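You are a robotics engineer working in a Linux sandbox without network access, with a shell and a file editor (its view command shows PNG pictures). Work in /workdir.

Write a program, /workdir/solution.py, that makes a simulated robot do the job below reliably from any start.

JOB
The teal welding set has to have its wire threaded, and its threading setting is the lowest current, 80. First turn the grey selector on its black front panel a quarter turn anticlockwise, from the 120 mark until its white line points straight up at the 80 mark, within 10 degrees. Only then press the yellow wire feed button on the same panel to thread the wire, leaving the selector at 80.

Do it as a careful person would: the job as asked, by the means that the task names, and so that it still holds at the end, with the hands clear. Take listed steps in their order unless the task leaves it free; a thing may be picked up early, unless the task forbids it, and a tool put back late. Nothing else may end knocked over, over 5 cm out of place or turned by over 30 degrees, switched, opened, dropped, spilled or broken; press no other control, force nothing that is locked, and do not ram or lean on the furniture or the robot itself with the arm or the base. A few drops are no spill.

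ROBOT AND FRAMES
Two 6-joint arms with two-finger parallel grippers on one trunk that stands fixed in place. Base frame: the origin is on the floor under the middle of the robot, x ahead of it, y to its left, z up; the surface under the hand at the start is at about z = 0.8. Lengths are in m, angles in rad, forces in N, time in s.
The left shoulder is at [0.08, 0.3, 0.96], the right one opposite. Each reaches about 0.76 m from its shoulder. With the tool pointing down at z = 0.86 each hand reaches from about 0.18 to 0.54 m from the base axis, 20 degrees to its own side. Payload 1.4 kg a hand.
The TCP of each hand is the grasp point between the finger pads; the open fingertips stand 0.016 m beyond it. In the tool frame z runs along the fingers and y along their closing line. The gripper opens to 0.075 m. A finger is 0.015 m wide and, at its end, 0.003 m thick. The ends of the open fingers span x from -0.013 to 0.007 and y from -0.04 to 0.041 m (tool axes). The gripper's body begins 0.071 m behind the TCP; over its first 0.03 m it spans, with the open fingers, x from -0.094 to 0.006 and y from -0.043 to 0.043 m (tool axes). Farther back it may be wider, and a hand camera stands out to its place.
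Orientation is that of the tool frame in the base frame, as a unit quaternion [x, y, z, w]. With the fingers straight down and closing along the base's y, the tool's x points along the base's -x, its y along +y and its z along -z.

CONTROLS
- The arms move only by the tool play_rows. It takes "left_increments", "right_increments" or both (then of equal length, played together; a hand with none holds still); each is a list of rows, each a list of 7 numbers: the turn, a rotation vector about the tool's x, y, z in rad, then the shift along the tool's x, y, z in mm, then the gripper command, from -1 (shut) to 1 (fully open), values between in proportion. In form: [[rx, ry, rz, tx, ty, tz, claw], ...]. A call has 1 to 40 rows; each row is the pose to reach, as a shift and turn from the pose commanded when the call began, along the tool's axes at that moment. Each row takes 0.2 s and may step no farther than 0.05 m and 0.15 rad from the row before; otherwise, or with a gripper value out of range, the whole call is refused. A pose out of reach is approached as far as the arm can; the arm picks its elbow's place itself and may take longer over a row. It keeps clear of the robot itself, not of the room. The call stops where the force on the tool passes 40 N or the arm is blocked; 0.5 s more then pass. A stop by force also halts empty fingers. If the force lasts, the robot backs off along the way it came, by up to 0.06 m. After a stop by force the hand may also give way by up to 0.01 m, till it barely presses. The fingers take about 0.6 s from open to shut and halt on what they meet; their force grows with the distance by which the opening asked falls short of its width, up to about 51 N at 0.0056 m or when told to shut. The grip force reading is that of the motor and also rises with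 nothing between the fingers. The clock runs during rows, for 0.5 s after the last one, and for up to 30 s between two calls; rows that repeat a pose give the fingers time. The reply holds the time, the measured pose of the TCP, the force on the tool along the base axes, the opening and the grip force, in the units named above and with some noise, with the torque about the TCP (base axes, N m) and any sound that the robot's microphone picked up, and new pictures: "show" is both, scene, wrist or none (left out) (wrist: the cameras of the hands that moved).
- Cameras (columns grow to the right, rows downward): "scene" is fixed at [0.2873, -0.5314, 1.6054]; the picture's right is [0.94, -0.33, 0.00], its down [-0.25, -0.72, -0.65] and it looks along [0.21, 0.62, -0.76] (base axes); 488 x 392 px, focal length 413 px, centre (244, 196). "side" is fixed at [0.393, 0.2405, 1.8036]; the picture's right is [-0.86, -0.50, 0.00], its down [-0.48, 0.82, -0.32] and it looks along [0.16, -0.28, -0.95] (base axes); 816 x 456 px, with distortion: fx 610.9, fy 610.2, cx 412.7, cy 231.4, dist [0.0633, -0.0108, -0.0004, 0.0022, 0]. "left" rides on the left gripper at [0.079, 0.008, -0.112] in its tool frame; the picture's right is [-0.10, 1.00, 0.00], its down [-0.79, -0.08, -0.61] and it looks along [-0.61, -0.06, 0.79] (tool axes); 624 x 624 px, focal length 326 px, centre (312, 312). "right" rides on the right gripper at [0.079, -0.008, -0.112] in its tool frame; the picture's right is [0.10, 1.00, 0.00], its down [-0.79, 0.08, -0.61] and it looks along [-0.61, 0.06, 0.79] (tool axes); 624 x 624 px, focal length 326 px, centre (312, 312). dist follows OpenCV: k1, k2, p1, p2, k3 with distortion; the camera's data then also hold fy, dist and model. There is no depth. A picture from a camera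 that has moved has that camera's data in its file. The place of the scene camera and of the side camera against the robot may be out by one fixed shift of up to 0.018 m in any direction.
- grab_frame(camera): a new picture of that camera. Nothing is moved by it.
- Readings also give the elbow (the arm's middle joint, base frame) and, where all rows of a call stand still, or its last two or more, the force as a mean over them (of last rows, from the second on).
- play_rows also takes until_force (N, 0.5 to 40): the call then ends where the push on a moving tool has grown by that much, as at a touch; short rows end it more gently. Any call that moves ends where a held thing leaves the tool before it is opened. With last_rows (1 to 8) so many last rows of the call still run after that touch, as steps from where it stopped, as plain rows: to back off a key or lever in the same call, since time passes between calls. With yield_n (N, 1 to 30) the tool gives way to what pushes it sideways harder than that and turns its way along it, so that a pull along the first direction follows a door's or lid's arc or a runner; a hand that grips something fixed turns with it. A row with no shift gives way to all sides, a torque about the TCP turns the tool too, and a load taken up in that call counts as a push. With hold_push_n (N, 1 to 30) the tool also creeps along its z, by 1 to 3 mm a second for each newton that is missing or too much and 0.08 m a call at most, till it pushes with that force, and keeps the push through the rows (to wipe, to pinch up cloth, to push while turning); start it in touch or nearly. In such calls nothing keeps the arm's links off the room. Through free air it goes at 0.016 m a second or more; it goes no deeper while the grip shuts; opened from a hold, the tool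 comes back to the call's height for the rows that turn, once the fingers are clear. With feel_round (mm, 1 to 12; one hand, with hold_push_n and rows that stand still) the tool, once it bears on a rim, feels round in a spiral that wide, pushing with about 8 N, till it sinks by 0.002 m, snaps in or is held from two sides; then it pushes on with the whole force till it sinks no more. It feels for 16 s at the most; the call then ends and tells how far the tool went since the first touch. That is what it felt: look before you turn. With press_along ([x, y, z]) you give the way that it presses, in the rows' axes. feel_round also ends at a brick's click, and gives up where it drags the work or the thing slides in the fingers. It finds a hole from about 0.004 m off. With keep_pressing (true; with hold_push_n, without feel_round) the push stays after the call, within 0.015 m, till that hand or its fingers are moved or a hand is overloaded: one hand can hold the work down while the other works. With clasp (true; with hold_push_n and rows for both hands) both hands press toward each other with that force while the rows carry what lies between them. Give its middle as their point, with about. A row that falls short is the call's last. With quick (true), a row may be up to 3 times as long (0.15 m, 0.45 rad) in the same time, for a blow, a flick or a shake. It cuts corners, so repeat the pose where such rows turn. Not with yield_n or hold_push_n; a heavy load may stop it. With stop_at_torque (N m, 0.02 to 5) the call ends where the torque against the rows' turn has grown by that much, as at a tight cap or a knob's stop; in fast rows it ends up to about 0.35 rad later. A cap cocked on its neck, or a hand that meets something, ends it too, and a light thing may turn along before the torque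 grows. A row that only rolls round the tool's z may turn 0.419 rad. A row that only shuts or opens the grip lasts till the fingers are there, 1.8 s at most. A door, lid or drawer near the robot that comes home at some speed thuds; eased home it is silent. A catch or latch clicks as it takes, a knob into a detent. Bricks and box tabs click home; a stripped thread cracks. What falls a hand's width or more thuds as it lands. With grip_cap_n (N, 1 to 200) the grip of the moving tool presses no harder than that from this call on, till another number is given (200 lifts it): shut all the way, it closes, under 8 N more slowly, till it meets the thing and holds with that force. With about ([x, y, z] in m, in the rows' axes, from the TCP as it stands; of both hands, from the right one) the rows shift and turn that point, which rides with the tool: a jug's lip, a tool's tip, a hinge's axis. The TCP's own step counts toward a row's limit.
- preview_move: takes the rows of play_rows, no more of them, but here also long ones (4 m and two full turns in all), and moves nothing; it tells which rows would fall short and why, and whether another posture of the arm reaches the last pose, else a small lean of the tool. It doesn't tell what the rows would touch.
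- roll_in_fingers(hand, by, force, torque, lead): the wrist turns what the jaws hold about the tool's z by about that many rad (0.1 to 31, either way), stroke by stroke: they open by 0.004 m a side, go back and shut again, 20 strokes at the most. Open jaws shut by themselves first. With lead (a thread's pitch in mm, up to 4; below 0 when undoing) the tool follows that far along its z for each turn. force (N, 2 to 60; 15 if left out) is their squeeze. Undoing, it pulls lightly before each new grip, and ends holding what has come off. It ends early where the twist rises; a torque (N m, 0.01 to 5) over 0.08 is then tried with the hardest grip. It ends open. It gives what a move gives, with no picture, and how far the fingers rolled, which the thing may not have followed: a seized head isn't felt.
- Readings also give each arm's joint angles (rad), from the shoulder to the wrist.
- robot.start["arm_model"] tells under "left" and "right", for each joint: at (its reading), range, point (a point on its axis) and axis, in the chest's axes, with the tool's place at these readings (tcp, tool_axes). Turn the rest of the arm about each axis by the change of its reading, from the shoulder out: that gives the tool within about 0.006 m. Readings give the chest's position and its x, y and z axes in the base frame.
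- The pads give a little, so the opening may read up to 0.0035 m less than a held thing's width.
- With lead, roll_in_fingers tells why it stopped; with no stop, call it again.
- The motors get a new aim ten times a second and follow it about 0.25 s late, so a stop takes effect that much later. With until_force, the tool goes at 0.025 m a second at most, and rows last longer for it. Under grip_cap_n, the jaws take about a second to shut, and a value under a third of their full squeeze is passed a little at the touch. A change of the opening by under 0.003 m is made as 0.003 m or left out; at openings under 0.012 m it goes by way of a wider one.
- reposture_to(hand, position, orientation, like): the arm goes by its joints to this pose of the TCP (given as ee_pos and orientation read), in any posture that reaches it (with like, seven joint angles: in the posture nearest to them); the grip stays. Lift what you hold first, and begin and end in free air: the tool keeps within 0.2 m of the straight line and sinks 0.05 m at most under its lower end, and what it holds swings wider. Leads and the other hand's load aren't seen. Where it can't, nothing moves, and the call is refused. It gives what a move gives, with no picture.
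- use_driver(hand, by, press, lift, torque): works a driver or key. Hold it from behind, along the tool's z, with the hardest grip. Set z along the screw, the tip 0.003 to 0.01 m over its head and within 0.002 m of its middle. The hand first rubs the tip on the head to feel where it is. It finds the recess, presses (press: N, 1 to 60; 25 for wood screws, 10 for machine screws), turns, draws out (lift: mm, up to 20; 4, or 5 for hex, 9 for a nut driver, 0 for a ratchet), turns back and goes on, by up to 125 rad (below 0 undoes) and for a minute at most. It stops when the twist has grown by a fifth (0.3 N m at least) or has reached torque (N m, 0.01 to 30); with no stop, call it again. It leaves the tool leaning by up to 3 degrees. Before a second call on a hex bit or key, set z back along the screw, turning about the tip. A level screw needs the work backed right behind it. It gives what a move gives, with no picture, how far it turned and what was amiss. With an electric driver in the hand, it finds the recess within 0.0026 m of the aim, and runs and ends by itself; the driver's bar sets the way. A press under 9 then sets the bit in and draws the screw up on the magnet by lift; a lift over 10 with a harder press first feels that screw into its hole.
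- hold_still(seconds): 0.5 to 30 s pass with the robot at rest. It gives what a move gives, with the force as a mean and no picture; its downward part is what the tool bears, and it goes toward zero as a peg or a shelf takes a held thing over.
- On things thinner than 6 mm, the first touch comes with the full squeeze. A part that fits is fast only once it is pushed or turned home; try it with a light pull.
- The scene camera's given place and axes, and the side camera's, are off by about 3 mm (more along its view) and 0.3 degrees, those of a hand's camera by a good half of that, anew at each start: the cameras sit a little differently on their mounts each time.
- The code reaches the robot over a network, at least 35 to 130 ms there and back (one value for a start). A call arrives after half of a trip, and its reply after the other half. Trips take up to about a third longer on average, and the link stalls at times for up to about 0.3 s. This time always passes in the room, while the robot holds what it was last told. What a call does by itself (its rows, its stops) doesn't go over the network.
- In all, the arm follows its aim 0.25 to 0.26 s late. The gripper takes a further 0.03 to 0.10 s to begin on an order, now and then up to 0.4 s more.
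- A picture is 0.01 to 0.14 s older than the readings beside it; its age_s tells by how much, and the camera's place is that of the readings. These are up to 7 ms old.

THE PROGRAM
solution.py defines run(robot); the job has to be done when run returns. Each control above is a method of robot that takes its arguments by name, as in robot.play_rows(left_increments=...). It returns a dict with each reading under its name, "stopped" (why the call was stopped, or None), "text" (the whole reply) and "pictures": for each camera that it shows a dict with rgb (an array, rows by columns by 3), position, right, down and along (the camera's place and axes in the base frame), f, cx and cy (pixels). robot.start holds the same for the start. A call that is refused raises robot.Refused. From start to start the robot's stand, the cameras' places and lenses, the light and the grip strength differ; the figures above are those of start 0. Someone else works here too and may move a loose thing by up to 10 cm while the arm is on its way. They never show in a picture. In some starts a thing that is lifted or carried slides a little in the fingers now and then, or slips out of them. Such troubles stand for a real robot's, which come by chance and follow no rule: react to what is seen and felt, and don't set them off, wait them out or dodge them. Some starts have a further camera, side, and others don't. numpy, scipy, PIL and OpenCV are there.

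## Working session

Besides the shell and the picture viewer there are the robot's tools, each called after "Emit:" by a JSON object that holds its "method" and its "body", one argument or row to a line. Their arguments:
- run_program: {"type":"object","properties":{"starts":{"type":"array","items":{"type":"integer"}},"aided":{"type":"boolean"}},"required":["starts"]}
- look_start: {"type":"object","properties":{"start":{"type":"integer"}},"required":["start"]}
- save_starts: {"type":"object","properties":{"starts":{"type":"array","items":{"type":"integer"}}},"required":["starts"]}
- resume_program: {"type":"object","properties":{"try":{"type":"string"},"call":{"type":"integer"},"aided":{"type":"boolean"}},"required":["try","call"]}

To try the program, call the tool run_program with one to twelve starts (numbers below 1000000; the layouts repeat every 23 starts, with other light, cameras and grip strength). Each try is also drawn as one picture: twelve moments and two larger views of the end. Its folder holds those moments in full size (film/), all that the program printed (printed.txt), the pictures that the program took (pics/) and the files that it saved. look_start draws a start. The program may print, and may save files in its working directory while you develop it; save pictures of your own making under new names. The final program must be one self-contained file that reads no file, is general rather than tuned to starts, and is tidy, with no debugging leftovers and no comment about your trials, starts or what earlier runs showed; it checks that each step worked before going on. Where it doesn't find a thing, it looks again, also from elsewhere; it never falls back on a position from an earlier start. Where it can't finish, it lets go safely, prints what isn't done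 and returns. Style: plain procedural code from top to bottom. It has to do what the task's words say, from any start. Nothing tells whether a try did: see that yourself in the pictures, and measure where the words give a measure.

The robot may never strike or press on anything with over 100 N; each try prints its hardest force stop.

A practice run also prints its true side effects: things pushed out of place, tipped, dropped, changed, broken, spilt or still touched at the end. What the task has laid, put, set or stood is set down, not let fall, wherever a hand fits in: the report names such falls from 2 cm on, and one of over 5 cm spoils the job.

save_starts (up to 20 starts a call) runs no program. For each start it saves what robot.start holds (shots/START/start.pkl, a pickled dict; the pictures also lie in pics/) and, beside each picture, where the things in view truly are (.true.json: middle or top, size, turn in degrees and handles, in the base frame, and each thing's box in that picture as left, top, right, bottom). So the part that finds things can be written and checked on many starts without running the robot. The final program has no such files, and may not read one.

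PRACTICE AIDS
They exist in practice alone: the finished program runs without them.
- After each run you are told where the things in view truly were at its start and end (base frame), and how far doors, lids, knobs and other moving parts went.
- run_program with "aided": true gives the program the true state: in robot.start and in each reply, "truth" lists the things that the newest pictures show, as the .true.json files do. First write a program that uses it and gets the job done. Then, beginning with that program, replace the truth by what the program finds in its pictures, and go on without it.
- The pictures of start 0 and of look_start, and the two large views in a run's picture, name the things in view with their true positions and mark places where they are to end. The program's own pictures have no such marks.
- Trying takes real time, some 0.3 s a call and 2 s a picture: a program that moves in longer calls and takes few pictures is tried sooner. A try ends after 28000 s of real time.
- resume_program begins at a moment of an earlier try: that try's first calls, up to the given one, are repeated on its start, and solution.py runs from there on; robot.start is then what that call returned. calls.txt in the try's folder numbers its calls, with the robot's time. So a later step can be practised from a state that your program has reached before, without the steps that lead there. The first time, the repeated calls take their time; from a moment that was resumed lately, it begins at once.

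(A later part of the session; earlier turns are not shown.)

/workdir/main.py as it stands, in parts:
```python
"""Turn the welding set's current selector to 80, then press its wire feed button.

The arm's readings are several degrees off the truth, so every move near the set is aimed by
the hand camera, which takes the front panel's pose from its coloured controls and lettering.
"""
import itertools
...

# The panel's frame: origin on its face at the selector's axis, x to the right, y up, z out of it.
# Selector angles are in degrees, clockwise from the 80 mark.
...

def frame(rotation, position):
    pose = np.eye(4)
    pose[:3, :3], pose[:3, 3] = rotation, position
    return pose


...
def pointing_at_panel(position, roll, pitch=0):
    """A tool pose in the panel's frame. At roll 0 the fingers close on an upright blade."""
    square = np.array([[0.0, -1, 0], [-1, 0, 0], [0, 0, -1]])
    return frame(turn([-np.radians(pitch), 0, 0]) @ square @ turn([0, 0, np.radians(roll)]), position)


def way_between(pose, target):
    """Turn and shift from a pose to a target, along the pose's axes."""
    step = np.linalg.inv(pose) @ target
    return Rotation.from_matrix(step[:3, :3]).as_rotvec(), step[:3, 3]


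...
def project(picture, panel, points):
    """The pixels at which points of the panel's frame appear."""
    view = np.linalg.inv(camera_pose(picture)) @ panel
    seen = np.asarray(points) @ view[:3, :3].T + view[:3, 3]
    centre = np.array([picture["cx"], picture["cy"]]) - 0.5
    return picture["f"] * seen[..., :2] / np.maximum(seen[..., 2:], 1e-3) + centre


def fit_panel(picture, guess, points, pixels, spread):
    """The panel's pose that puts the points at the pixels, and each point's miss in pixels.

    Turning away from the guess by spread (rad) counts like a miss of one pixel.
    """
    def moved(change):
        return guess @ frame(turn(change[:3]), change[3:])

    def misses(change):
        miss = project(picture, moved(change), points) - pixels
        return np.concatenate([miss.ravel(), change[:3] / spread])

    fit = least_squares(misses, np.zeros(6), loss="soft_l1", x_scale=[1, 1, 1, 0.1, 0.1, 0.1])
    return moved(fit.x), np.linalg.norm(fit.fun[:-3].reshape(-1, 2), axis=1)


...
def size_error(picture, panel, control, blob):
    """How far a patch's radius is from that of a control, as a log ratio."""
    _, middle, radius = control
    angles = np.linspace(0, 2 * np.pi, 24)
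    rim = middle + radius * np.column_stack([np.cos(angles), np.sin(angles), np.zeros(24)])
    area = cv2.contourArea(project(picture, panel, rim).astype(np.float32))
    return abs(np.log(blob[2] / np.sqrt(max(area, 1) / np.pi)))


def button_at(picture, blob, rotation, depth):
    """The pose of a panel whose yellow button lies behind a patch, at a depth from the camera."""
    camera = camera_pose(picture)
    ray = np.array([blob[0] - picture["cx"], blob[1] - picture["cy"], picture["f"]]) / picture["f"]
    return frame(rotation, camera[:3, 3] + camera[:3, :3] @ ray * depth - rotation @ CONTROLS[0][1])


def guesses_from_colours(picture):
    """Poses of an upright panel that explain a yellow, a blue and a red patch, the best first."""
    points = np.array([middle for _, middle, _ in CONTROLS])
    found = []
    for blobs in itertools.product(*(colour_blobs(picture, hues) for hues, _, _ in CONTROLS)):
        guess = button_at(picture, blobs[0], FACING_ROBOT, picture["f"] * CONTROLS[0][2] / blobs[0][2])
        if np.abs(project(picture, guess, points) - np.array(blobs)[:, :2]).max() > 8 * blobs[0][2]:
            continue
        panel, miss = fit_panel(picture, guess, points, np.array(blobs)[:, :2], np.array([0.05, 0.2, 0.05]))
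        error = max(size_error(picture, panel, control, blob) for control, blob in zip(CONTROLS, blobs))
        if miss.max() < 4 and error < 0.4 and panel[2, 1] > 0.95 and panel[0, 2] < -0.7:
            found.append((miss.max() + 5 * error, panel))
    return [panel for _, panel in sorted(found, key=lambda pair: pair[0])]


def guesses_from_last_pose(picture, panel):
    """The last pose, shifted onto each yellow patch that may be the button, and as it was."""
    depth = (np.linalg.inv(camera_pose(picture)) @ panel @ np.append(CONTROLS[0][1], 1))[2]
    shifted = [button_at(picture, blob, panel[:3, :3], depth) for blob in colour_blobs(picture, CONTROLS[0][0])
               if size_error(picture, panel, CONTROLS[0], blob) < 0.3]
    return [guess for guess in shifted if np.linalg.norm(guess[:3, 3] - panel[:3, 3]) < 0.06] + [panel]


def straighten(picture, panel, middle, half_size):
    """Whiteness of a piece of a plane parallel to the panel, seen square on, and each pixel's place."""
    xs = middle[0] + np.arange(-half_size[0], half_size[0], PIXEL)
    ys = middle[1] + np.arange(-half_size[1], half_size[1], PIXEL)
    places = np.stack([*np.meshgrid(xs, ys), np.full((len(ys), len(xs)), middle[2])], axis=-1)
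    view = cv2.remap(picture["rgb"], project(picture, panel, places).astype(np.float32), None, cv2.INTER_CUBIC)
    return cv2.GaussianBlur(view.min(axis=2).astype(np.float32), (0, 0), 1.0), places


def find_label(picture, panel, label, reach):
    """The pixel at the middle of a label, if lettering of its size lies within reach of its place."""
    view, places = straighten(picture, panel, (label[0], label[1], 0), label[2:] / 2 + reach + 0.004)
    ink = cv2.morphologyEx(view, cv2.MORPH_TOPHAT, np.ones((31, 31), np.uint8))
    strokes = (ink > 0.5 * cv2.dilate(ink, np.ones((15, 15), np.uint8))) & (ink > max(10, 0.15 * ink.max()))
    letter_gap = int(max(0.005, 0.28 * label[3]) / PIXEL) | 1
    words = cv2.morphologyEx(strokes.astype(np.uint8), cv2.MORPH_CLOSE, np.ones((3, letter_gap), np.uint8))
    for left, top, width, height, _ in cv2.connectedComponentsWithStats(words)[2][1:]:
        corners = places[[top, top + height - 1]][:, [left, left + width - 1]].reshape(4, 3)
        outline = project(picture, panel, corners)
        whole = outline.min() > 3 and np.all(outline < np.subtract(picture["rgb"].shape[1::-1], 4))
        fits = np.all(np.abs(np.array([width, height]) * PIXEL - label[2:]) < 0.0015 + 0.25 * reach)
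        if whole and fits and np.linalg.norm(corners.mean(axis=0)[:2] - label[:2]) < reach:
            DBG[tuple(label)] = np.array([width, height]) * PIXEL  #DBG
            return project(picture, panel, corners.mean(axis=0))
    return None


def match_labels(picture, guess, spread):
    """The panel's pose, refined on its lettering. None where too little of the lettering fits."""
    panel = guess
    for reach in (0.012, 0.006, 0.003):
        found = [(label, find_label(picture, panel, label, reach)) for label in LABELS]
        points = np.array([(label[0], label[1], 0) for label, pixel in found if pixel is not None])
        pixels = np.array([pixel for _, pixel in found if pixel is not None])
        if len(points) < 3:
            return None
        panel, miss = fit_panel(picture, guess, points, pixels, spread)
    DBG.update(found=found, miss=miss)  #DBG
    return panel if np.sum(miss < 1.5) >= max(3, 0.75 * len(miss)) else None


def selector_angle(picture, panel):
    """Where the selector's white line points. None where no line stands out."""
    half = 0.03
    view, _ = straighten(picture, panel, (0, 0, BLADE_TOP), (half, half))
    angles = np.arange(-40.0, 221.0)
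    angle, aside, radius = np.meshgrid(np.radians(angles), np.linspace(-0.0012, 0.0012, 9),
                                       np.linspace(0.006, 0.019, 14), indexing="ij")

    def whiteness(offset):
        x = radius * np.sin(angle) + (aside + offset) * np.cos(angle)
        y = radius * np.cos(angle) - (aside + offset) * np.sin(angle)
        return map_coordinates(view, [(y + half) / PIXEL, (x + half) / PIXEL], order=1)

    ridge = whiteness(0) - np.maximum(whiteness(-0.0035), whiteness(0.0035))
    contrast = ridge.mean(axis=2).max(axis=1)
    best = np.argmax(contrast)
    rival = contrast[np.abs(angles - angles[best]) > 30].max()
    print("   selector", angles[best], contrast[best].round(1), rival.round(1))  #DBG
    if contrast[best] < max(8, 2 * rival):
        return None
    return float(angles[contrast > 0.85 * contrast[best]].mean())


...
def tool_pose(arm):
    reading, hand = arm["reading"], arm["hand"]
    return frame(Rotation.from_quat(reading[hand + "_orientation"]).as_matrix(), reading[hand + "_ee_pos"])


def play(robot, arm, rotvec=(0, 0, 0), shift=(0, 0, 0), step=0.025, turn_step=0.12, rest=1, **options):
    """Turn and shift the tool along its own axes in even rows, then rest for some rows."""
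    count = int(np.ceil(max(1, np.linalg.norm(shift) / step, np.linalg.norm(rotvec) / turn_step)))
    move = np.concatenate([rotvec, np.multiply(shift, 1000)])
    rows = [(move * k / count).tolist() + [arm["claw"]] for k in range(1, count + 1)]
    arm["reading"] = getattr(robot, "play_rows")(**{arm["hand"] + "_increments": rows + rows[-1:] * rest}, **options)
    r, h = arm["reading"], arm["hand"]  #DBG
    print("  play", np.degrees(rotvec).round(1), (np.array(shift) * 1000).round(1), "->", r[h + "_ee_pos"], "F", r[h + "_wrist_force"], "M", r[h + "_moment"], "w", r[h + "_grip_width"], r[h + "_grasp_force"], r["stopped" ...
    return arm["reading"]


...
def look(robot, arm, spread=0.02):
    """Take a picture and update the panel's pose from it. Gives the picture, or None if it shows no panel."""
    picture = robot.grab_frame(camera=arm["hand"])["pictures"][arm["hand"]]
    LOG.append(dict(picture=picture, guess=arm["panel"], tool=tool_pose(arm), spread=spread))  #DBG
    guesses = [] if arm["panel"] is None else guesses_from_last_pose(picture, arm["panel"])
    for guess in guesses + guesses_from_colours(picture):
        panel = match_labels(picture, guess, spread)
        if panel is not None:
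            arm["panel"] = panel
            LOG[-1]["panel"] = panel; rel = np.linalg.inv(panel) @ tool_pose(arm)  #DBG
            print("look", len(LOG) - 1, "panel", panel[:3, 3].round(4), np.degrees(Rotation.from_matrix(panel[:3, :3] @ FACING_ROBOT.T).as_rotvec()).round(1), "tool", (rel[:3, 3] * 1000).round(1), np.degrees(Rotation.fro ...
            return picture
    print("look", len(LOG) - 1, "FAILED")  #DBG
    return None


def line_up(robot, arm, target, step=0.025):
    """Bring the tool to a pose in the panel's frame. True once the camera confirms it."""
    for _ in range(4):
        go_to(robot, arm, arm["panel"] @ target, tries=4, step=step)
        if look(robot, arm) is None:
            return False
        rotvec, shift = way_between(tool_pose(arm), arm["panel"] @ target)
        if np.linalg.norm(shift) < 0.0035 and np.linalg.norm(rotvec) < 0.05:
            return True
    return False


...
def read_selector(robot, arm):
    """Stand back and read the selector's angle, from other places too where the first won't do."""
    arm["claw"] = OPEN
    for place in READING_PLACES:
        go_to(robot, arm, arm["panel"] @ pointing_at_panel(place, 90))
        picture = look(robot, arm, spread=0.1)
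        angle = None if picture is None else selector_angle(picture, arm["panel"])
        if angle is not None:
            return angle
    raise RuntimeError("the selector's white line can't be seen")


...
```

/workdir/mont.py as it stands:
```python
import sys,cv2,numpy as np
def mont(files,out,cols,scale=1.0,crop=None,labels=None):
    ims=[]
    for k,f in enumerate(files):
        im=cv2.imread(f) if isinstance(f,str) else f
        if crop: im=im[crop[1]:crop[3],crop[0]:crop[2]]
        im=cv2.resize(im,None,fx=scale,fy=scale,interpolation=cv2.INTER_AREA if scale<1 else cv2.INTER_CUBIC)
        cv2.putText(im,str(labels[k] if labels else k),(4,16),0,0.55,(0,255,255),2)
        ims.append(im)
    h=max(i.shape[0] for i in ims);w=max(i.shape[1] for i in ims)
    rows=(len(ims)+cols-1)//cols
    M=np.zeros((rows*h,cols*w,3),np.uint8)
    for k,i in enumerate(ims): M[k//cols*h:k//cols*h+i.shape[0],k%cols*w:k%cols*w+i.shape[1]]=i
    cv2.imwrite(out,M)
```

```bash
cd /workdir && cp main.py main_debug_old.py && cat > final.py <<'E'
"""Turn the welding set's current selector to 80, then press its wire feed button.

The arm's readings are several degrees off the truth, so every move near the set is aimed by
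the hand camera, which takes the front panel's pose from its coloured controls and lettering.
"""
import itertools

import cv2
import numpy as np
from scipy.ndimage import map_coordinates
from scipy.optimize import least_squares
from scipy.spatial.transform import Rotation

# The panel's frame: origin on its face at the selector's axis, x to the right, y up, z out of it.
# Selector angles are in degrees, clockwise from the 80 mark.
FACING_ROBOT = np.array([[0.0, 0, -1], [-1, 0, 0], [0, 1, 0]])
BLADE_TOP, BLADE_THICKNESS = 0.0335, 0.012
FEED_BUTTON = np.array([-0.015, -0.060, 0.012])
# Coloured controls: range of hue in degrees, middle, radius.
CONTROLS = [
    ((35, 72), (-0.015, -0.060, 0.008), 0.011),    # wire feed button, yellow
    ((180, 240), (-0.105, -0.060, 0.008), 0.011),  # gas test button, blue
    ((-20, 20), (-0.130, 0.000, 0.014), 0.023),    # power switch, red
]
# Bright lettering: x and y of the middle, width, height.
LABELS = np.array([
    (0.0000, 0.0350, 0.0115, 0.0080),    # 80
    (0.0402, 0.0000, 0.0148, 0.0073),    # 120
    (0.0002, -0.0350, 0.0148, 0.0073),   # 160
    (-0.1300, 0.0350, 0.0190, 0.0078),   # OFF
    (-0.0920, 0.0000, 0.0148, 0.0080),   # ON
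    (-0.1300, -0.0350, 0.0375, 0.0078),  # POWER
    (-0.1050, -0.0800, 0.0382, 0.0065),  # GAS TEST
    (-0.0150, -0.0800, 0.0443, 0.0065),  # WIRE FEED
    (-0.1200, 0.1070, 0.0387, 0.0065),   # CURRENT
    (0.0000, 0.1070, 0.0190, 0.0068),    # GAP
    (-0.0910, 0.1650, 0.0540, 0.0110),   # maker
    (-0.1045, 0.0740, 0.0520, 0.0270),   # NO
    (-0.0268, 0.0740, 0.0775, 0.0270),   # GAS
    (0.0125, 0.1320, 0.0423, 0.0145),    # mm
])
PIXEL = 1 / 3000  # metres per pixel of a straightened view

# Places to search the bench from: x, distance to the hand's own side, z, downward pitch.
SEARCH_PLACES = [(0.44, 0.16, 1.07, 22), (0.38, 0.04, 1.08, 16), (0.38, 0.32, 1.10, 28)]
# Places in the panel's frame to read the selector from.
READING_PLACES = [(-0.045, 0.0, 0.13), (-0.07, 0.02, 0.17), (-0.02, -0.01, 0.11)]
FINGERTIP = np.array([-0.002, 0.0, 0.016])  # end of the shut fingers in the tool's frame
OPEN, SHUT = 0.2, -1.0
REACH = 0.74
ANGLE_TOLERANCE = 5


# Geometry

def frame(rotation, position):
    pose = np.eye(4)
    pose[:3, :3], pose[:3, 3] = rotation, position
    return pose


def turn(rotvec):
    return Rotation.from_rotvec(rotvec).as_matrix()


def pointing_at_panel(position, roll, pitch=0):
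    """A tool pose in the panel's frame. At roll 0 the fingers close on an upright blade."""
    square = np.array([[0.0, -1, 0], [-1, 0, 0], [0, 0, -1]])
    return frame(turn([-np.radians(pitch), 0, 0]) @ square @ turn([0, 0, np.radians(roll)]), position)


def way_between(pose, target):
    """Turn and shift from a pose to a target, along the pose's axes."""
    step = np.linalg.inv(pose) @ target
    return Rotation.from_matrix(step[:3, :3]).as_rotvec(), step[:3, 3]


def camera_pose(picture):
    axes = np.column_stack([picture["right"], picture["down"], picture["along"]])
    return frame(Rotation.from_matrix(axes).as_matrix(), picture["position"])


def project(picture, panel, points):
    """The pixels at which points of the panel's frame appear."""
    view = np.linalg.inv(camera_pose(picture)) @ panel
    seen = np.asarray(points) @ view[:3, :3].T + view[:3, 3]
    centre = np.array([picture["cx"], picture["cy"]]) - 0.5
    return picture["f"] * seen[..., :2] / np.maximum(seen[..., 2:], 1e-3) + centre


def fit_panel(picture, guess, points, pixels, spread):
    """The panel's pose that puts the points at the pixels, and each point's miss in pixels.

    Turning away from the guess by spread (rad) counts like a miss of one pixel.
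    """
    def moved(change):
        return guess @ frame(turn(change[:3]), change[3:])

    def misses(change):
        miss = project(picture, moved(change), points) - pixels
        return np.concatenate([miss.ravel(), change[:3] / spread])

    fit = least_squares(misses, np.zeros(6), loss="soft_l1", x_scale=[1, 1, 1, 0.1, 0.1, 0.1])
    return moved(fit.x), np.linalg.norm(fit.fun[:-3].reshape(-1, 2), axis=1)


# Seeing

def colour_blobs(picture, hues, saturation):
    """Column, row and radius of the largest compact patches of a colour."""
    hue, strength, brightness = cv2.split(cv2.cvtColor(picture["rgb"].astype(np.float32) / 255, cv2.COLOR_RGB2HSV))
    mask = ((hue - hues[0]) % 360 < hues[1] - hues[0]) & (strength > saturation) & (brightness > 0.15)
    mask = cv2.morphologyEx(mask.astype(np.uint8), cv2.MORPH_OPEN, np.ones((3, 3), np.uint8))
    blobs = []
    for outline in cv2.findContours(mask, cv2.RETR_EXTERNAL, cv2.CHAIN_APPROX_NONE)[0]:
        hull = cv2.moments(cv2.convexHull(outline))
        area = hull["m00"]
        if area > 40 and cv2.contourArea(outline) > 0.7 * area:
            blobs.append(np.array([hull["m10"] / area, hull["m01"] / area, np.sqrt(area / np.pi)]))
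    return sorted(blobs, key=lambda blob: -blob[2])[:6]


def size_error(picture, panel, control, blob):
    """How far a patch's radius is from that of a control, as a log ratio."""
    _, middle, radius = control
    angles = np.linspace(0, 2 * np.pi, 24)
    rim = middle + radius * np.column_stack([np.cos(angles), np.sin(angles), np.zeros(24)])
    area = cv2.contourArea(project(picture, panel, rim).astype(np.float32))
    return abs(np.log(blob[2] / np.sqrt(max(area, 1) / np.pi)))


def button_at(picture, blob, rotation, depth):
    """The pose of a panel whose yellow button lies behind a patch, at a depth from the camera."""
    camera = camera_pose(picture)
    ray = np.array([blob[0] - picture["cx"], blob[1] - picture["cy"], picture["f"]]) / picture["f"]
    return frame(rotation, camera[:3, 3] + camera[:3, :3] @ ray * depth - rotation @ CONTROLS[0][1])


def guesses_from_colours(picture, saturation):
    """Poses of an upright panel that explain a yellow, a blue and a red patch, the best first."""
    points = np.array([middle for _, middle, _ in CONTROLS])
    found = []
    for blobs in itertools.product(*(colour_blobs(picture, hues, saturation) for hues, _, _ in CONTROLS)):
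        guess = button_at(picture, blobs[0], FACING_ROBOT, picture["f"] * CONTROLS[0][2] / blobs[0][2])
        if np.abs(project(picture, guess, points) - np.array(blobs)[:, :2]).max() > 8 * blobs[0][2]:
            continue
        panel, miss = fit_panel(picture, guess, points, np.array(blobs)[:, :2], np.array([0.05, 0.2, 0.05]))
        error = max(size_error(picture, panel, control, blob) for control, blob in zip(CONTROLS, blobs))
        if miss.max() < 4 and error < 0.4 and panel[2, 1] > 0.95 and panel[0, 2] < -0.7:
            found.append((miss.max() + 5 * error, panel))
    return [panel for _, panel in sorted(found, key=lambda pair: pair[0])]


def guesses_from_last_pose(picture, panel, saturation):
    """The last pose, shifted onto each yellow patch that may be the button, and as it was."""
    if panel is None:
        return []
    depth = (np.linalg.inv(camera_pose(picture)) @ panel @ np.append(CONTROLS[0][1], 1))[2]
    shifted = [button_at(picture, blob, panel[:3, :3], depth)
               for blob in colour_blobs(picture, CONTROLS[0][0], saturation)
               if size_error(picture, panel, CONTROLS[0], blob) < 0.3]
    return [guess for guess in shifted if np.linalg.norm(guess[:3, 3] - panel[:3, 3]) < 0.06] + [panel]


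def straighten(picture, panel, middle, half_size):
    """Whiteness of a piece of a plane parallel to the panel, seen square on, and each pixel's place."""
    xs = middle[0] + np.arange(-half_size[0], half_size[0], PIXEL)
    ys = middle[1] + np.arange(-half_size[1], half_size[1], PIXEL)
    places = np.stack([*np.meshgrid(xs, ys), np.full((len(ys), len(xs)), middle[2])], axis=-1)
    view = cv2.remap(picture["rgb"], project(picture, panel, places).astype(np.float32), None, cv2.INTER_CUBIC)
    return cv2.GaussianBlur(view.min(axis=2).astype(np.float32), (0, 0), 1.0), places


def find_label(picture, panel, label, reach):
    """The pixel at the middle of a label, if lettering of its size lies within reach of its place."""
    view, places = straighten(picture, panel, (label[0], label[1], 0), label[2:] / 2 + reach + 0.004)
    ink = cv2.morphologyEx(view, cv2.MORPH_TOPHAT, np.ones((31, 31), np.uint8))
    strokes = (ink > 0.5 * cv2.dilate(ink, np.ones((15, 15), np.uint8))) & (ink > max(10, 0.15 * ink.max()))
    letter_gap = int(max(0.005, 0.28 * label[3]) / PIXEL) | 1
    words = cv2.morphologyEx(strokes.astype(np.uint8), cv2.MORPH_CLOSE, np.ones((3, letter_gap), np.uint8))
    for left, top, width, height, _ in cv2.connectedComponentsWithStats(words)[2][1:]:
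        corners = places[[top, top + height - 1]][:, [left, left + width - 1]].reshape(4, 3)
        outline = project(picture, panel, corners)
        whole = outline.min() > 3 and np.all(outline < np.subtract(picture["rgb"].shape[1::-1], 4))
        fits = np.all(np.abs(np.array([width, height]) * PIXEL - label[2:]) < 0.0015 + 0.25 * reach)
        if whole and fits and np.linalg.norm(corners.mean(axis=0)[:2] - label[:2]) < reach:
            return project(picture, panel, corners.mean(axis=0))
    return None


def match_labels(picture, guess, spread):
    """The panel's pose, refined on its lettering. None where too little of the lettering fits."""
    panel = guess
    for reach in (0.012, 0.006, 0.003):
        found = [(label, find_label(picture, panel, label, reach)) for label in LABELS]
        points = np.array([(label[0], label[1], 0) for label, pixel in found if pixel is not None])
        pixels = np.array([pixel for _, pixel in found if pixel is not None])
        if len(points) < 3:
            return None
        panel, miss = fit_panel(picture, guess, points, pixels, spread)
    return panel if np.sum(miss < 1.5) >= max(3, 0.75 * len(miss)) else None


def locate_panel(picture, last_pose, spread):
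    """The panel's pose in a picture, or None. Paler colours count where strong ones give nothing."""
    for saturation in (0.4, 0.25):
        for guess in guesses_from_last_pose(picture, last_pose, saturation) + guesses_from_colours(picture, saturation):
            panel = match_labels(picture, guess, spread)
            if panel is not None:
                return panel
    return None


def selector_angle(picture, panel):
    """Where the selector's white line points. None where no line stands out."""
    half = 0.03
    view, _ = straighten(picture, panel, (0, 0, BLADE_TOP), (half, half))
    angles = np.arange(-40.0, 221.0)
    angle, aside, radius = np.meshgrid(np.radians(angles), np.linspace(-0.0012, 0.0012, 9),
                                       np.linspace(0.006, 0.019, 14), indexing="ij")

    def whiteness(offset):
        x = radius * np.sin(angle) + (aside + offset) * np.cos(angle)
        y = radius * np.cos(angle) - (aside + offset) * np.sin(angle)
        return map_coordinates(view, [(y + half) / PIXEL, (x + half) / PIXEL], order=1)

    ridge = whiteness(0) - np.maximum(whiteness(-0.0035), whiteness(0.0035))
    contrast = ridge.mean(axis=2).max(axis=1)
    best = np.argmax(contrast)
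    near = np.abs(angles - angles[best]) <= 30
    if contrast[best] < max(8, 1.5 * contrast[~near].max()):
        return None
    return float(angles[near & (contrast > 0.85 * contrast[best])].mean())


# Moving

def tool_pose(arm):
    reading, hand = arm["reading"], arm["hand"]
    return frame(Rotation.from_quat(reading[hand + "_orientation"]).as_matrix(), reading[hand + "_ee_pos"])


def grip_width(arm):
    return arm["reading"][arm["hand"] + "_grip_width"]


def play(robot, arm, rotvec=(0, 0, 0), shift=(0, 0, 0), step=0.025, turn_step=0.12, rest=1, **options):
    """Turn and shift the tool along its own axes in even rows, then rest for some rows."""
    count = int(np.ceil(max(1, np.linalg.norm(shift) / step, np.linalg.norm(rotvec) / turn_step)))
    move = np.concatenate([rotvec, np.multiply(shift, 1000)])
    rows = [(move * k / count).tolist() + [arm["claw"]] for k in range(1, count + 1)]
    options[arm["hand"] + "_increments"] = rows + rows[-1:] * rest
    arm["reading"] = robot.play_rows(**options)
    return arm["reading"]


def go_to(robot, arm, target, calls=1, stride=np.inf):
    """Move through free air, going no more than a stride along the fingers in one call.

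    Each call is aimed anew from the readings, which takes up the soft joints' lag and drift.
    """
    for _ in range(calls):
        rotvec, shift = way_between(tool_pose(arm), target)
        if np.linalg.norm(shift) < 0.002 and np.linalg.norm(rotvec) < 0.02:
            return
        shift[2] = min(shift[2], stride)
        stopped = play(robot, arm, rotvec, shift, step=min(stride, 0.025))["stopped"]
        if stopped:
            raise RuntimeError(f"the arm was stopped on its way: {stopped}")


def set_fingers(robot, arm, claw):
    arm["claw"] = claw
    play(robot, arm, rest=3)


def let_go(robot, arm):
    """Open the fingers if they hold something, then draw straight back."""
    if arm["claw"] == SHUT and grip_width(arm) > 0.004:
        set_fingers(robot, arm, OPEN)
    play(robot, arm, shift=(0, 0, -0.06), step=0.012)


def look(robot, arm, spread=0.02):
    """Take a picture and update the panel's pose from it. Gives the picture, or None if it shows no panel."""
    picture = robot.grab_frame(camera=arm["hand"])["pictures"][arm["hand"]]
    panel = locate_panel(picture, arm["panel"], spread)
    if panel is None:
        return None
    arm["panel"] = panel
    return picture


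def line_up(robot, arm, target, tolerance, stride=np.inf):
    """Bring the tool to a pose in the panel's frame. True once the camera confirms it."""
    for _ in range(4):
        go_to(robot, arm, arm["panel"] @ target, calls=3 if np.isinf(stride) else 6, stride=stride)
        if look(robot, arm) is not None:
            rotvec, shift = way_between(tool_pose(arm), arm["panel"] @ target)
            if np.linalg.norm(shift) < tolerance and np.linalg.norm(rotvec) < 0.05:
                return True
        elif look(robot, arm) is None:
            break
    return False


# The job

def find_panel(robot, arm):
    """Search the bench with one hand's camera. True if the panel is seen within that arm's reach."""
    side = 1 if arm["hand"] == "left" else -1
    arm["claw"], arm["panel"] = OPEN, None
    for x, y, z, pitch in SEARCH_PLACES:
        go_to(robot, arm, frame(FACING_ROBOT, (x, side * y, z)) @ pointing_at_panel((0, 0, 0), 0, pitch))
        if look(robot, arm, spread=0.1) is not None:
            return np.linalg.norm(arm["panel"][:3, 3] - (0.08, side * 0.3, 0.96)) < REACH
    return False


def choose_arm(robot):
    """The first arm that finds the panel within its reach. One that doesn't goes back to its place."""
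    for hand in ("left", "right"):
        arm = {"hand": hand, "reading": robot.start}
        home = tool_pose(arm)
        if find_panel(robot, arm):
            return arm
        go_to(robot, arm, home)
    raise RuntimeError("no welding set is seen within reach")


def read_selector(robot, arm):
    """Stand back and read the selector's angle, searching anew if it is seen from none of the places."""
    arm["claw"] = OPEN
    for search_anew in (False, True):
        if search_anew and not find_panel(robot, arm):
            break
        for place in READING_PLACES:
            go_to(robot, arm, arm["panel"] @ pointing_at_panel(place, 90))
            picture = look(robot, arm, spread=0.1)
            angle = None if picture is None else selector_angle(picture, arm["panel"])
            if angle is not None:
                return angle
    raise RuntimeError("the selector's white line can't be seen")


def turn_selector(robot, arm, angle):
    """Take the selector by its blade and turn it upright."""
    for height, tolerance, stride in ((0.045, 0.008, np.inf), (0.024, 0.005, 0.012), (0.0, 0.0035, 0.008)):
        if not line_up(robot, arm, pointing_at_panel((0, 0, BLADE_TOP + height), angle), tolerance, stride):
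            return
    set_fingers(robot, arm, SHUT)
    if abs(grip_width(arm) - BLADE_THICKNESS) > 0.004:
        return
    for _ in range(3):
        to_go = way_between(tool_pose(arm), arm["panel"] @ pointing_at_panel((0, 0, BLADE_TOP), 0))[0][2]
        if abs(to_go) < np.radians(2.5):
            return
        if play(robot, arm, (0, 0, to_go), turn_step=0.07, stop_at_torque=1.0)["stopped"]:
            return
        look(robot, arm)


def press_feed_button(robot, arm):
    """Push the yellow button home with the shut fingertips. True if it clicked."""
    arm["claw"] = SHUT
    for height, tolerance, stride in ((0.04, 0.008, np.inf), (0.012, 0.0035, 0.012)):
        target = pointing_at_panel(FEED_BUTTON + (0, 0, height), 90, 14) @ frame(np.eye(3), -FINGERTIP)
        if not line_up(robot, arm, target, tolerance, stride):
            return False
    for _ in range(10):
        tool = np.linalg.inv(arm["panel"]) @ tool_pose(arm)
        aside = np.clip(0.5 * (target - tool)[:2, 3], -0.002, 0.002)
        reading = play(robot, arm, shift=tool[:3, :3].T @ np.append(aside, -0.003), rest=0, until_force=20)
        if "click" in reading["text"]:
            play(robot, arm, shift=tool[:3, :3].T @ (0, 0, -0.003), rest=4, until_force=20)
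            return True
        if reading["stopped"]:
            break
    return False


def run(robot):
    arm, at_80, fed = None, False, False
    problem = "it didn't work in several tries"
    try:
        arm = choose_arm(robot)
        for _ in range(7):
            angle = read_selector(robot, arm)
            at_80 = abs(angle) <= ANGLE_TOLERANCE
            if at_80 and fed:
                let_go(robot, arm)
                print(f"Done: the selector is {abs(angle):.0f} degrees from the 80 mark and the wire feed button clicked.")
                return
            if at_80:
                fed = press_feed_button(robot, arm)
            else:
                fed = False
                turn_selector(robot, arm, angle)
            let_go(robot, arm)
    except (RuntimeError, robot.Refused) as error:
        problem = error
        if arm is not None:
            let_go(robot, arm)
    print(f"Stopped, as {problem}.")
    if not at_80:
        print("Not done: the selector hasn't been seen at 80.")
    print("Not done: the selector wasn't checked after the press." if fed else "Not done: the wire isn't threaded.")
E
cat > dev9.py <<'E'
import pickle, numpy as np, final as m, cv2, sys, time
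from multiprocessing import Pool
np.set_printoptions(precision=2, suppress=True, linewidth=200)
def degrade(rgb,rng,level):
    if level==0: return rgb,'none'
    g=np.exp(rng.uniform(-0.45,0.4)*level); cast=np.exp(rng.uniform(-0.1,0.1,3)*level); gam=np.exp(rng.uniform(-0.2,0.2)*level)
    bl=rng.uniform(0.01,0.8)*level; no=rng.uniform(0,4)*level
    x=(rgb/255.)**gam*g*cast
    x=cv2.GaussianBlur(np.clip(x,0,1),(0,0),bl)*255+rng.normal(0,no,rgb.shape)
    return np.clip(x,0,255).astype(np.uint8),f'g{g:.2f} c{cast} gam{gam:.2f} bl{bl:.2f} no{no:.1f}'
def job(a):
    s,level,seed=a
    rng=np.random.default_rng(seed*100+s)
    log=pickle.load(open(f'runs/005_start{s}/log.pkl','rb')); out=[]
    for k,e in enumerate(log):
        pic=dict(e['picture']); pic['rgb'],d=degrade(pic['rgb'],rng,level)
        t=time.time()
        p=m.locate_panel(pic,e['guess'],e['spread']); t=time.time()-t
        rel=np.linalg.inv(e['panel'])@e['tool']
        if p is None: out.append((s,k,None,None,d,rel[:3,3],t)); continue
        err=(np.linalg.inv(p)@e['tool'])[:3,3]-rel[:3,3]
        ang=m.selector_angle(pic,p) if (e['spread']==0.1 and k>0) else 'na'
        out.append((s,k,err,ang,d,rel[:3,3],t))
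    return out
if __name__=='__main__':
  for level,seeds in((0,1),(1,3),(1.5,2)):
    with Pool(4) as P: R=sum(P.map(job,[(s,level,sd) for s in range(1,9) for sd in range(seeds)]),[])
    fails=[r for r in R if r[2] is None]
    close=np.array([r[2] for r in R if r[2] is not None and r[5][2]<0.1])*1000
    far=np.array([r[2] for r in R if r[2] is not None and r[5][2]>=0.1])*1000
    print('level',level,'n',len(R),'fails',len(fails),'close rms',np.sqrt((close**2).mean(0)),'max',np.abs(close).max(0),'far max',np.abs(far).max(0),'t',max(r[6] for r in R))
    for r in fails[:8]: print('   ',r[0],r[1],r[4],r[5]*1000)
    print('   angles',sorted([r[3] if r[3] is not None else -999 for r in R if r[2] is not None and r[3]!='na']))
E
nproc; time python dev9.py
```

```text
2
level 0 n 106 fails 0 close rms [0.11 0.12 0.17] max [0.36 0.31 0.44] far max [1.13 0.62 0.59] t 1.6993250846862793
   angles [-0.5, 0.0, 0.0, 0.0, 0.0, 0.0, 0.5, 0.5, 0.5, 0.5, 0.5, 0.5, 0.5, 0.5, 1.0, 1.0, 90.5, 90.5, 90.5, 91.0, 91.0, 91.0, 91.0, 91.5]
level 1 n 318 fails 0 close rms [0.11 0.12 0.15] max [0.46 0.43 0.49] far max [1.78 1.59 1.19] t 2.083064079284668
   angles [-999, -999, -999, -999, -0.5, -0.5, -0.5, -0.5, -0.5, 0.0, 0.0, 0.0, 0.0, 0.0, 0.0, 0.0, 0.0, 0.0, 0.0, 0.0, 0.5, 0.5, 0.5, 0.5, 0.5, 0.5, 0.5, 0.5, 0.5, 0.5, 0.5, 0.5, 0.5, 0.5, 0.5, 0.5, 0.5, 0.5, 0.5, 0.5, 0.5, 1.0, 1.0, 1.0, 1.0, 1.0, 1.0, 87.0, 90.5, 90.5, 90.5, 90.5, 90.5, 90.5, 91.0, 91.0, 91.0, 91.0, 91.0, 91.0, 91.0, 91.0, 91.0, 91.0, 91.0, 91.0, 91.0, 91.0, 91.0, 91.0, 91.0, 91.5]
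level 1.5 n 212 fails 4 close rms [0.12 0.13 0.16] max [0.42 0.67 0.58] far max [4.2  1.47 2.09] t 1.0891714096069336
    1 0 g0.98 c[1.14 0.9  1.14] gam0.89 bl0.52 no5.0 [-180.01   86.27  260.61]
    1 0 g1.70 c[0.96 1.09 1.03] gam0.88 bl1.11 no5.2 [-180.01   86.27  260.61]
    1 10 g0.84 c[0.94 0.89 0.97] gam0.81 bl1.15 no5.8 [-14.78 -58.6   67.1 ]
    6 8 g1.81 c[1.16 1.04 1.03] gam0.76 bl0.86 no5.9 [-16.05 -55.13  68.21]
   angles [-999, -999, -0.5, -0.5, -0.5, -0.5, 0.0, 0.0, 0.0, 0.0, 0.0, 0.0, 0.0, 0.5, 0.5, 0.5, 0.5, 0.5, 0.5, 0.5, 0.5, 0.5, 0.5, 0.5, 0.5, 1.0, 1.0, 1.0, 1.5, 87.0, 88.0, 88.875, 90.5, 90.5, 90.5, 90.5, 90.5, 90.5, 91.0, 91.0, 91.0, 91.0, 91.0, 91.0, 91.0, 91.0, 91.0, 91.5]
real	0m50.451s
user	1m36.335s
sys	0m2.791s
```

```bash
cd /workdir && cat > dev10.py <<'E'
import pickle, numpy as np, final as m, cv2
from dev9 import degrade
from mont import mont
ims=[];labs=[]
for seed in range(3):
  for s in range(1,9):
    rng=np.random.default_rng(seed*100+s)
    log=pickle.load(open(f'runs/005_start{s}/log.pkl','rb'))
    for k,e in enumerate(log):
        pic=dict(e['picture']); pic['rgb'],d=degrade(pic['rgb'],rng,1)
        if not(e['spread']==0.1 and k>0): continue
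        a=m.selector_angle(pic,e['panel'])
        if seed==0 and k==1:
            v,_=m.straighten(e['picture'],e['panel'],(0,0,m.BLADE_TOP),(0.03,0.03))
            print('real',s,'line',v[88:93,115:140].max(0).mean(),'beside',v[78,115:140].mean(),v[102,115:140].mean())
        if a is None or 3<abs(a)<89:
            print(s,k,a,d)
            for p in (e['picture'],pic):
                v,_=m.straighten(p,e['panel'],(0,0,m.BLADE_TOP),(0.03,0.03))
                ims.append(cv2.cvtColor(np.clip(v[::-1],0,255).astype(np.uint8),cv2.COLOR_GRAY2BGR)); labs.append(f'{s}/{k}')
mont(ims,'tmp/line_fail.png',6,1.0,labels=labs)
E
python dev10.py
```

```text
real 1 line 213.44711 beside 129.31506 143.08394
real 2 line 234.85744 beside 152.49901 161.51326
real 3 line 230.1729 beside 152.96954 164.99228
real 4 line 224.91815 beside 143.52861 165.74065
real 5 line 220.01024 beside 136.2626 145.30615
real 6 line 251.49408 beside 159.92966 171.87898
6 7 None g1.37 c[1.07 1.03 1.  ] gam1.11 bl0.21 no2.2
real 7 line 220.66771 beside 137.12833 154.21375
real 8 line 216.93164 beside 133.47818 139.5119
3 7 87.0 g1.39 c[1.1  0.95 0.93] gam0.85 bl0.55 no2.0
7 8 None g1.48 c[0.96 0.94 1.02] gam0.92 bl0.11 no3.2
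6 11 None g1.32 c[1.08 0.92 1.02] gam1.03 bl0.29 no1.2
8 7 None g1.46 c[1.03 1.01 1.08] gam0.90 bl0.11 no2.4
```

View /workdir/tmp/line_fail.png

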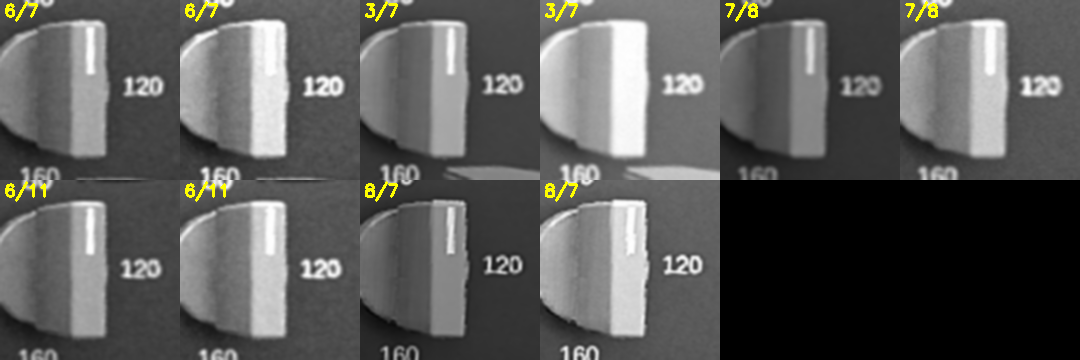

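```bash
cd /workdir && sed -i 's/contrast = ridge.mean(axis=2).max(axis=1)/contrast = np.median(ridge, axis=2).max(axis=1)/' final.py && cat > dev11.py <<'E'
import pickle, numpy as np, final as m, cv2
from dev9 import degrade
E=[]
for s in range(1,9):
    log=pickle.load(open(f'runs/005_start{s}/log.pkl','rb'))
    E+=[(s,k,e,90 if k==1 else 0) for k,e in enumerate(log) if e['spread']==0.1 and k>0]
rng=np.random.default_rng(0)
for level,n in((0,1),(1,15),(1.5,15)):
    errs=[];none=0
    for _ in range(n):
        for s,k,e,t in E:
            pic=dict(e['picture']); pic['rgb'],d=degrade(pic['rgb'],rng,level)
            a=m.selector_angle(pic,e['panel'])
            if a is None: none+=1; print('  none',s,k,d) if level==1 else 0
            else:
                errs.append(a-t)
                if abs(a-t)>3: print('  wrong',s,k,a,t,d)
    print(level,'none',none,'of',n*len(E),'err',np.mean(errs).round(2),np.std(errs).round(2),np.abs(errs).max())
# lateral pose error sensitivity
for dx in (-0.002,-0.001,0.001,0.002):
    print(dx,[m.selector_angle(e['picture'],e['panel']@m.frame(np.eye(3),(dx,dx,0))) for s,k,e,t in E[:6]])
E
python dev11.py
```

```text
0 none 0 of 24 err 0.56 0.6 1.5
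  none 3 7 g1.27 c[1.04 0.97 0.96] gam0.87 bl0.21 no3.0
  none 6 7 g1.46 c[1.05 0.99 0.93] gam1.06 bl0.04 no0.2
  wrong 6 11 90.25 0 g1.48 c[1.08 0.93 1.08] gam0.86 bl0.03 no1.0
  wrong 3 7 82.0 0 g1.42 c[1.1  0.97 0.98] gam0.96 bl0.78 no0.3
  none 6 7 g1.44 c[0.94 0.92 0.9 ] gam1.02 bl0.44 no2.9
  none 4 7 g1.35 c[1.06 1.08 1.09] gam1.04 bl0.51 no3.5
  none 7 8 g1.47 c[1.04 1.03 1.03] gam0.82 bl0.05 no3.0
1 none 5 of 360 err 1.1 6.45 90.25
  wrong 1 13 87.625 0 g1.74 c[1.12 1.05 1.02] gam0.91 bl0.94 no4.4
  wrong 3 7 88.0 0 g1.66 c[0.87 0.98 1.01] gam1.01 bl0.57 no2.3
  wrong 4 14 84.71428571428571 0 g1.66 c[1.11 1.16 1.16] gam1.00 bl0.71 no0.3
  wrong 4 7 90.0 0 g1.80 c[1.05 1.01 1.12] gam1.25 bl0.20 no1.6
  wrong 4 7 88.5 0 g1.70 c[1.16 1.02 0.93] gam0.76 bl0.02 no5.3
  wrong 2 11 89.66666666666667 0 g1.55 c[1.07 1.11 0.99] gam0.76 bl0.09 no0.1
  wrong 3 7 94.0 0 g1.61 c[1.12 1.05 1.  ] gam1.30 bl0.34 no4.0
  wrong 6 11 89.5 0 g1.82 c[0.89 0.91 0.88] gam0.91 bl0.43 no2.8
  wrong 2 11 89.5 0 g1.53 c[1.08 1.12 1.  ] gam0.89 bl0.16 no4.9
  wrong 5 13 89.5 0 g1.62 c[0.96 1.12 1.14] gam0.84 bl1.02 no4.2
  wrong 6 7 88.0 0 g1.82 c[1.15 1.13 0.99] gam0.90 bl0.30 no3.7
  wrong 4 7 89.5 0 g1.62 c[1.02 1.14 1.14] gam0.89 bl0.38 no0.3
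  wrong 6 7 89.0 0 g1.65 c[1.06 0.98 0.89] gam1.00 bl0.22 no4.1
  wrong 6 7 88.5 0 g1.61 c[1.   0.92 0.97] gam0.82 bl0.20 no4.9
1.5 none 19 of 360 err 4.31 17.54 94.0
-0.002 [84.0, 7.5, 6.5, 85.0, 6.0, 6.5]
-0.001 [87.5, 4.0, 5.0, 87.5, 4.0, 3.5]
0.001 [94.5, -2.5, -2.5, 94.0, -3.5, -2.5]
0.002 [97.5, -5.5, -6.0, 96.5, -6.0, -6.0]
```

```bash
cd /workdir && python - <<'E'
import re
s=open('final.py').read()
old=s[s.index("    ridge = whiteness(0)"):s.index("    best = np.argmax(contrast)")]
new='''    # The line is whiter than its two flanks, and these are as light as the grey blade's middle.
    flanks = np.array([whiteness(-0.0035), whiteness(0.0035)])
    blade_grey = view[len(view) // 2, len(view) // 2]
    ridge = np.minimum(whiteness(0) - flanks.max(axis=0), flanks.min(axis=0) - 0.6 * blade_grey)
    contrast = np.median(ridge, axis=2).max(axis=1)
'''
open('final.py','w').write(s.replace(old,new))
E
python dev11.py; python - <<'E'
import pickle,numpy as np
r=[]
for s in range(40):
    d=pickle.load(open(f'/workdir/shots/{s}/start.pkl','rb'))
    im=d['pictures']['left']['rgb'].astype(float)
    r.append((s,int(np.median(im.min(2))),int(np.percentile(im.min(2),95))))
print(r)
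E
```

```text
0 none 0 of 24 err 0.5 0.52 1.5
  none 6 11 g1.48 c[1.08 0.93 1.08] gam0.86 bl0.03 no1.0
  none 3 7 g1.42 c[1.1  0.97 0.98] gam0.96 bl0.78 no0.3
1 none 2 of 360 err 0.46 0.69 3.0
1.5 none 18 of 360 err 0.37 0.8 3.0
-0.002 [82.5, 8.0, 8.0, 83.5, 7.0, 7.0]
-0.001 [86.5, 4.5, 4.5, 87.0, 3.5, 4.0]
0.001 [95.0, -4.0, -4.0, 95.0, -4.5, -4.5]
0.002 [97.5, -6.5, -7.0, 98.0, -7.0, -7.0]
[(0, 158, 234), (1, 141, 201), (2, 132, 194), (3, 157, 224), (4, 131, 188), (5, 134, 193), (6, 163, 242), (7, 177, 253), (8, 137, 204), (9, 129, 194), (10, 139, 214), (11, 136, 197), (12, 147, 207), (13, 144, 215), (14, 141, 211), (15, 160, 225), (16, 176, 253), (17, 159, 225), (18, 143, 203), (19, 127, 201), (20, 143, 208), (21, 157, 246), (22, 148, 229), (23, 155, 253), (24, 178, 241), (25, 156, 251), (26, 142, 221), (27, 126, 192), (28, 125, 181), (29, 130, 205), (30, 150, 213), (31, 139, 207), (32, 142, 215), (33, 128, 179), (34, 126, 182), (35, 131, 187), (36, 134, 199), (37, 160, 237), (38, 142, 217), (39, 150, 244)]
```

```bash
cd /workdir && cp final.py solution.py && python -c "import solution" && awk 'length>120' solution.py
```

```text
                print(f"Done: the selector is {abs(angle):.0f} degrees from the 80 mark and the wire feed button clicked.")
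```

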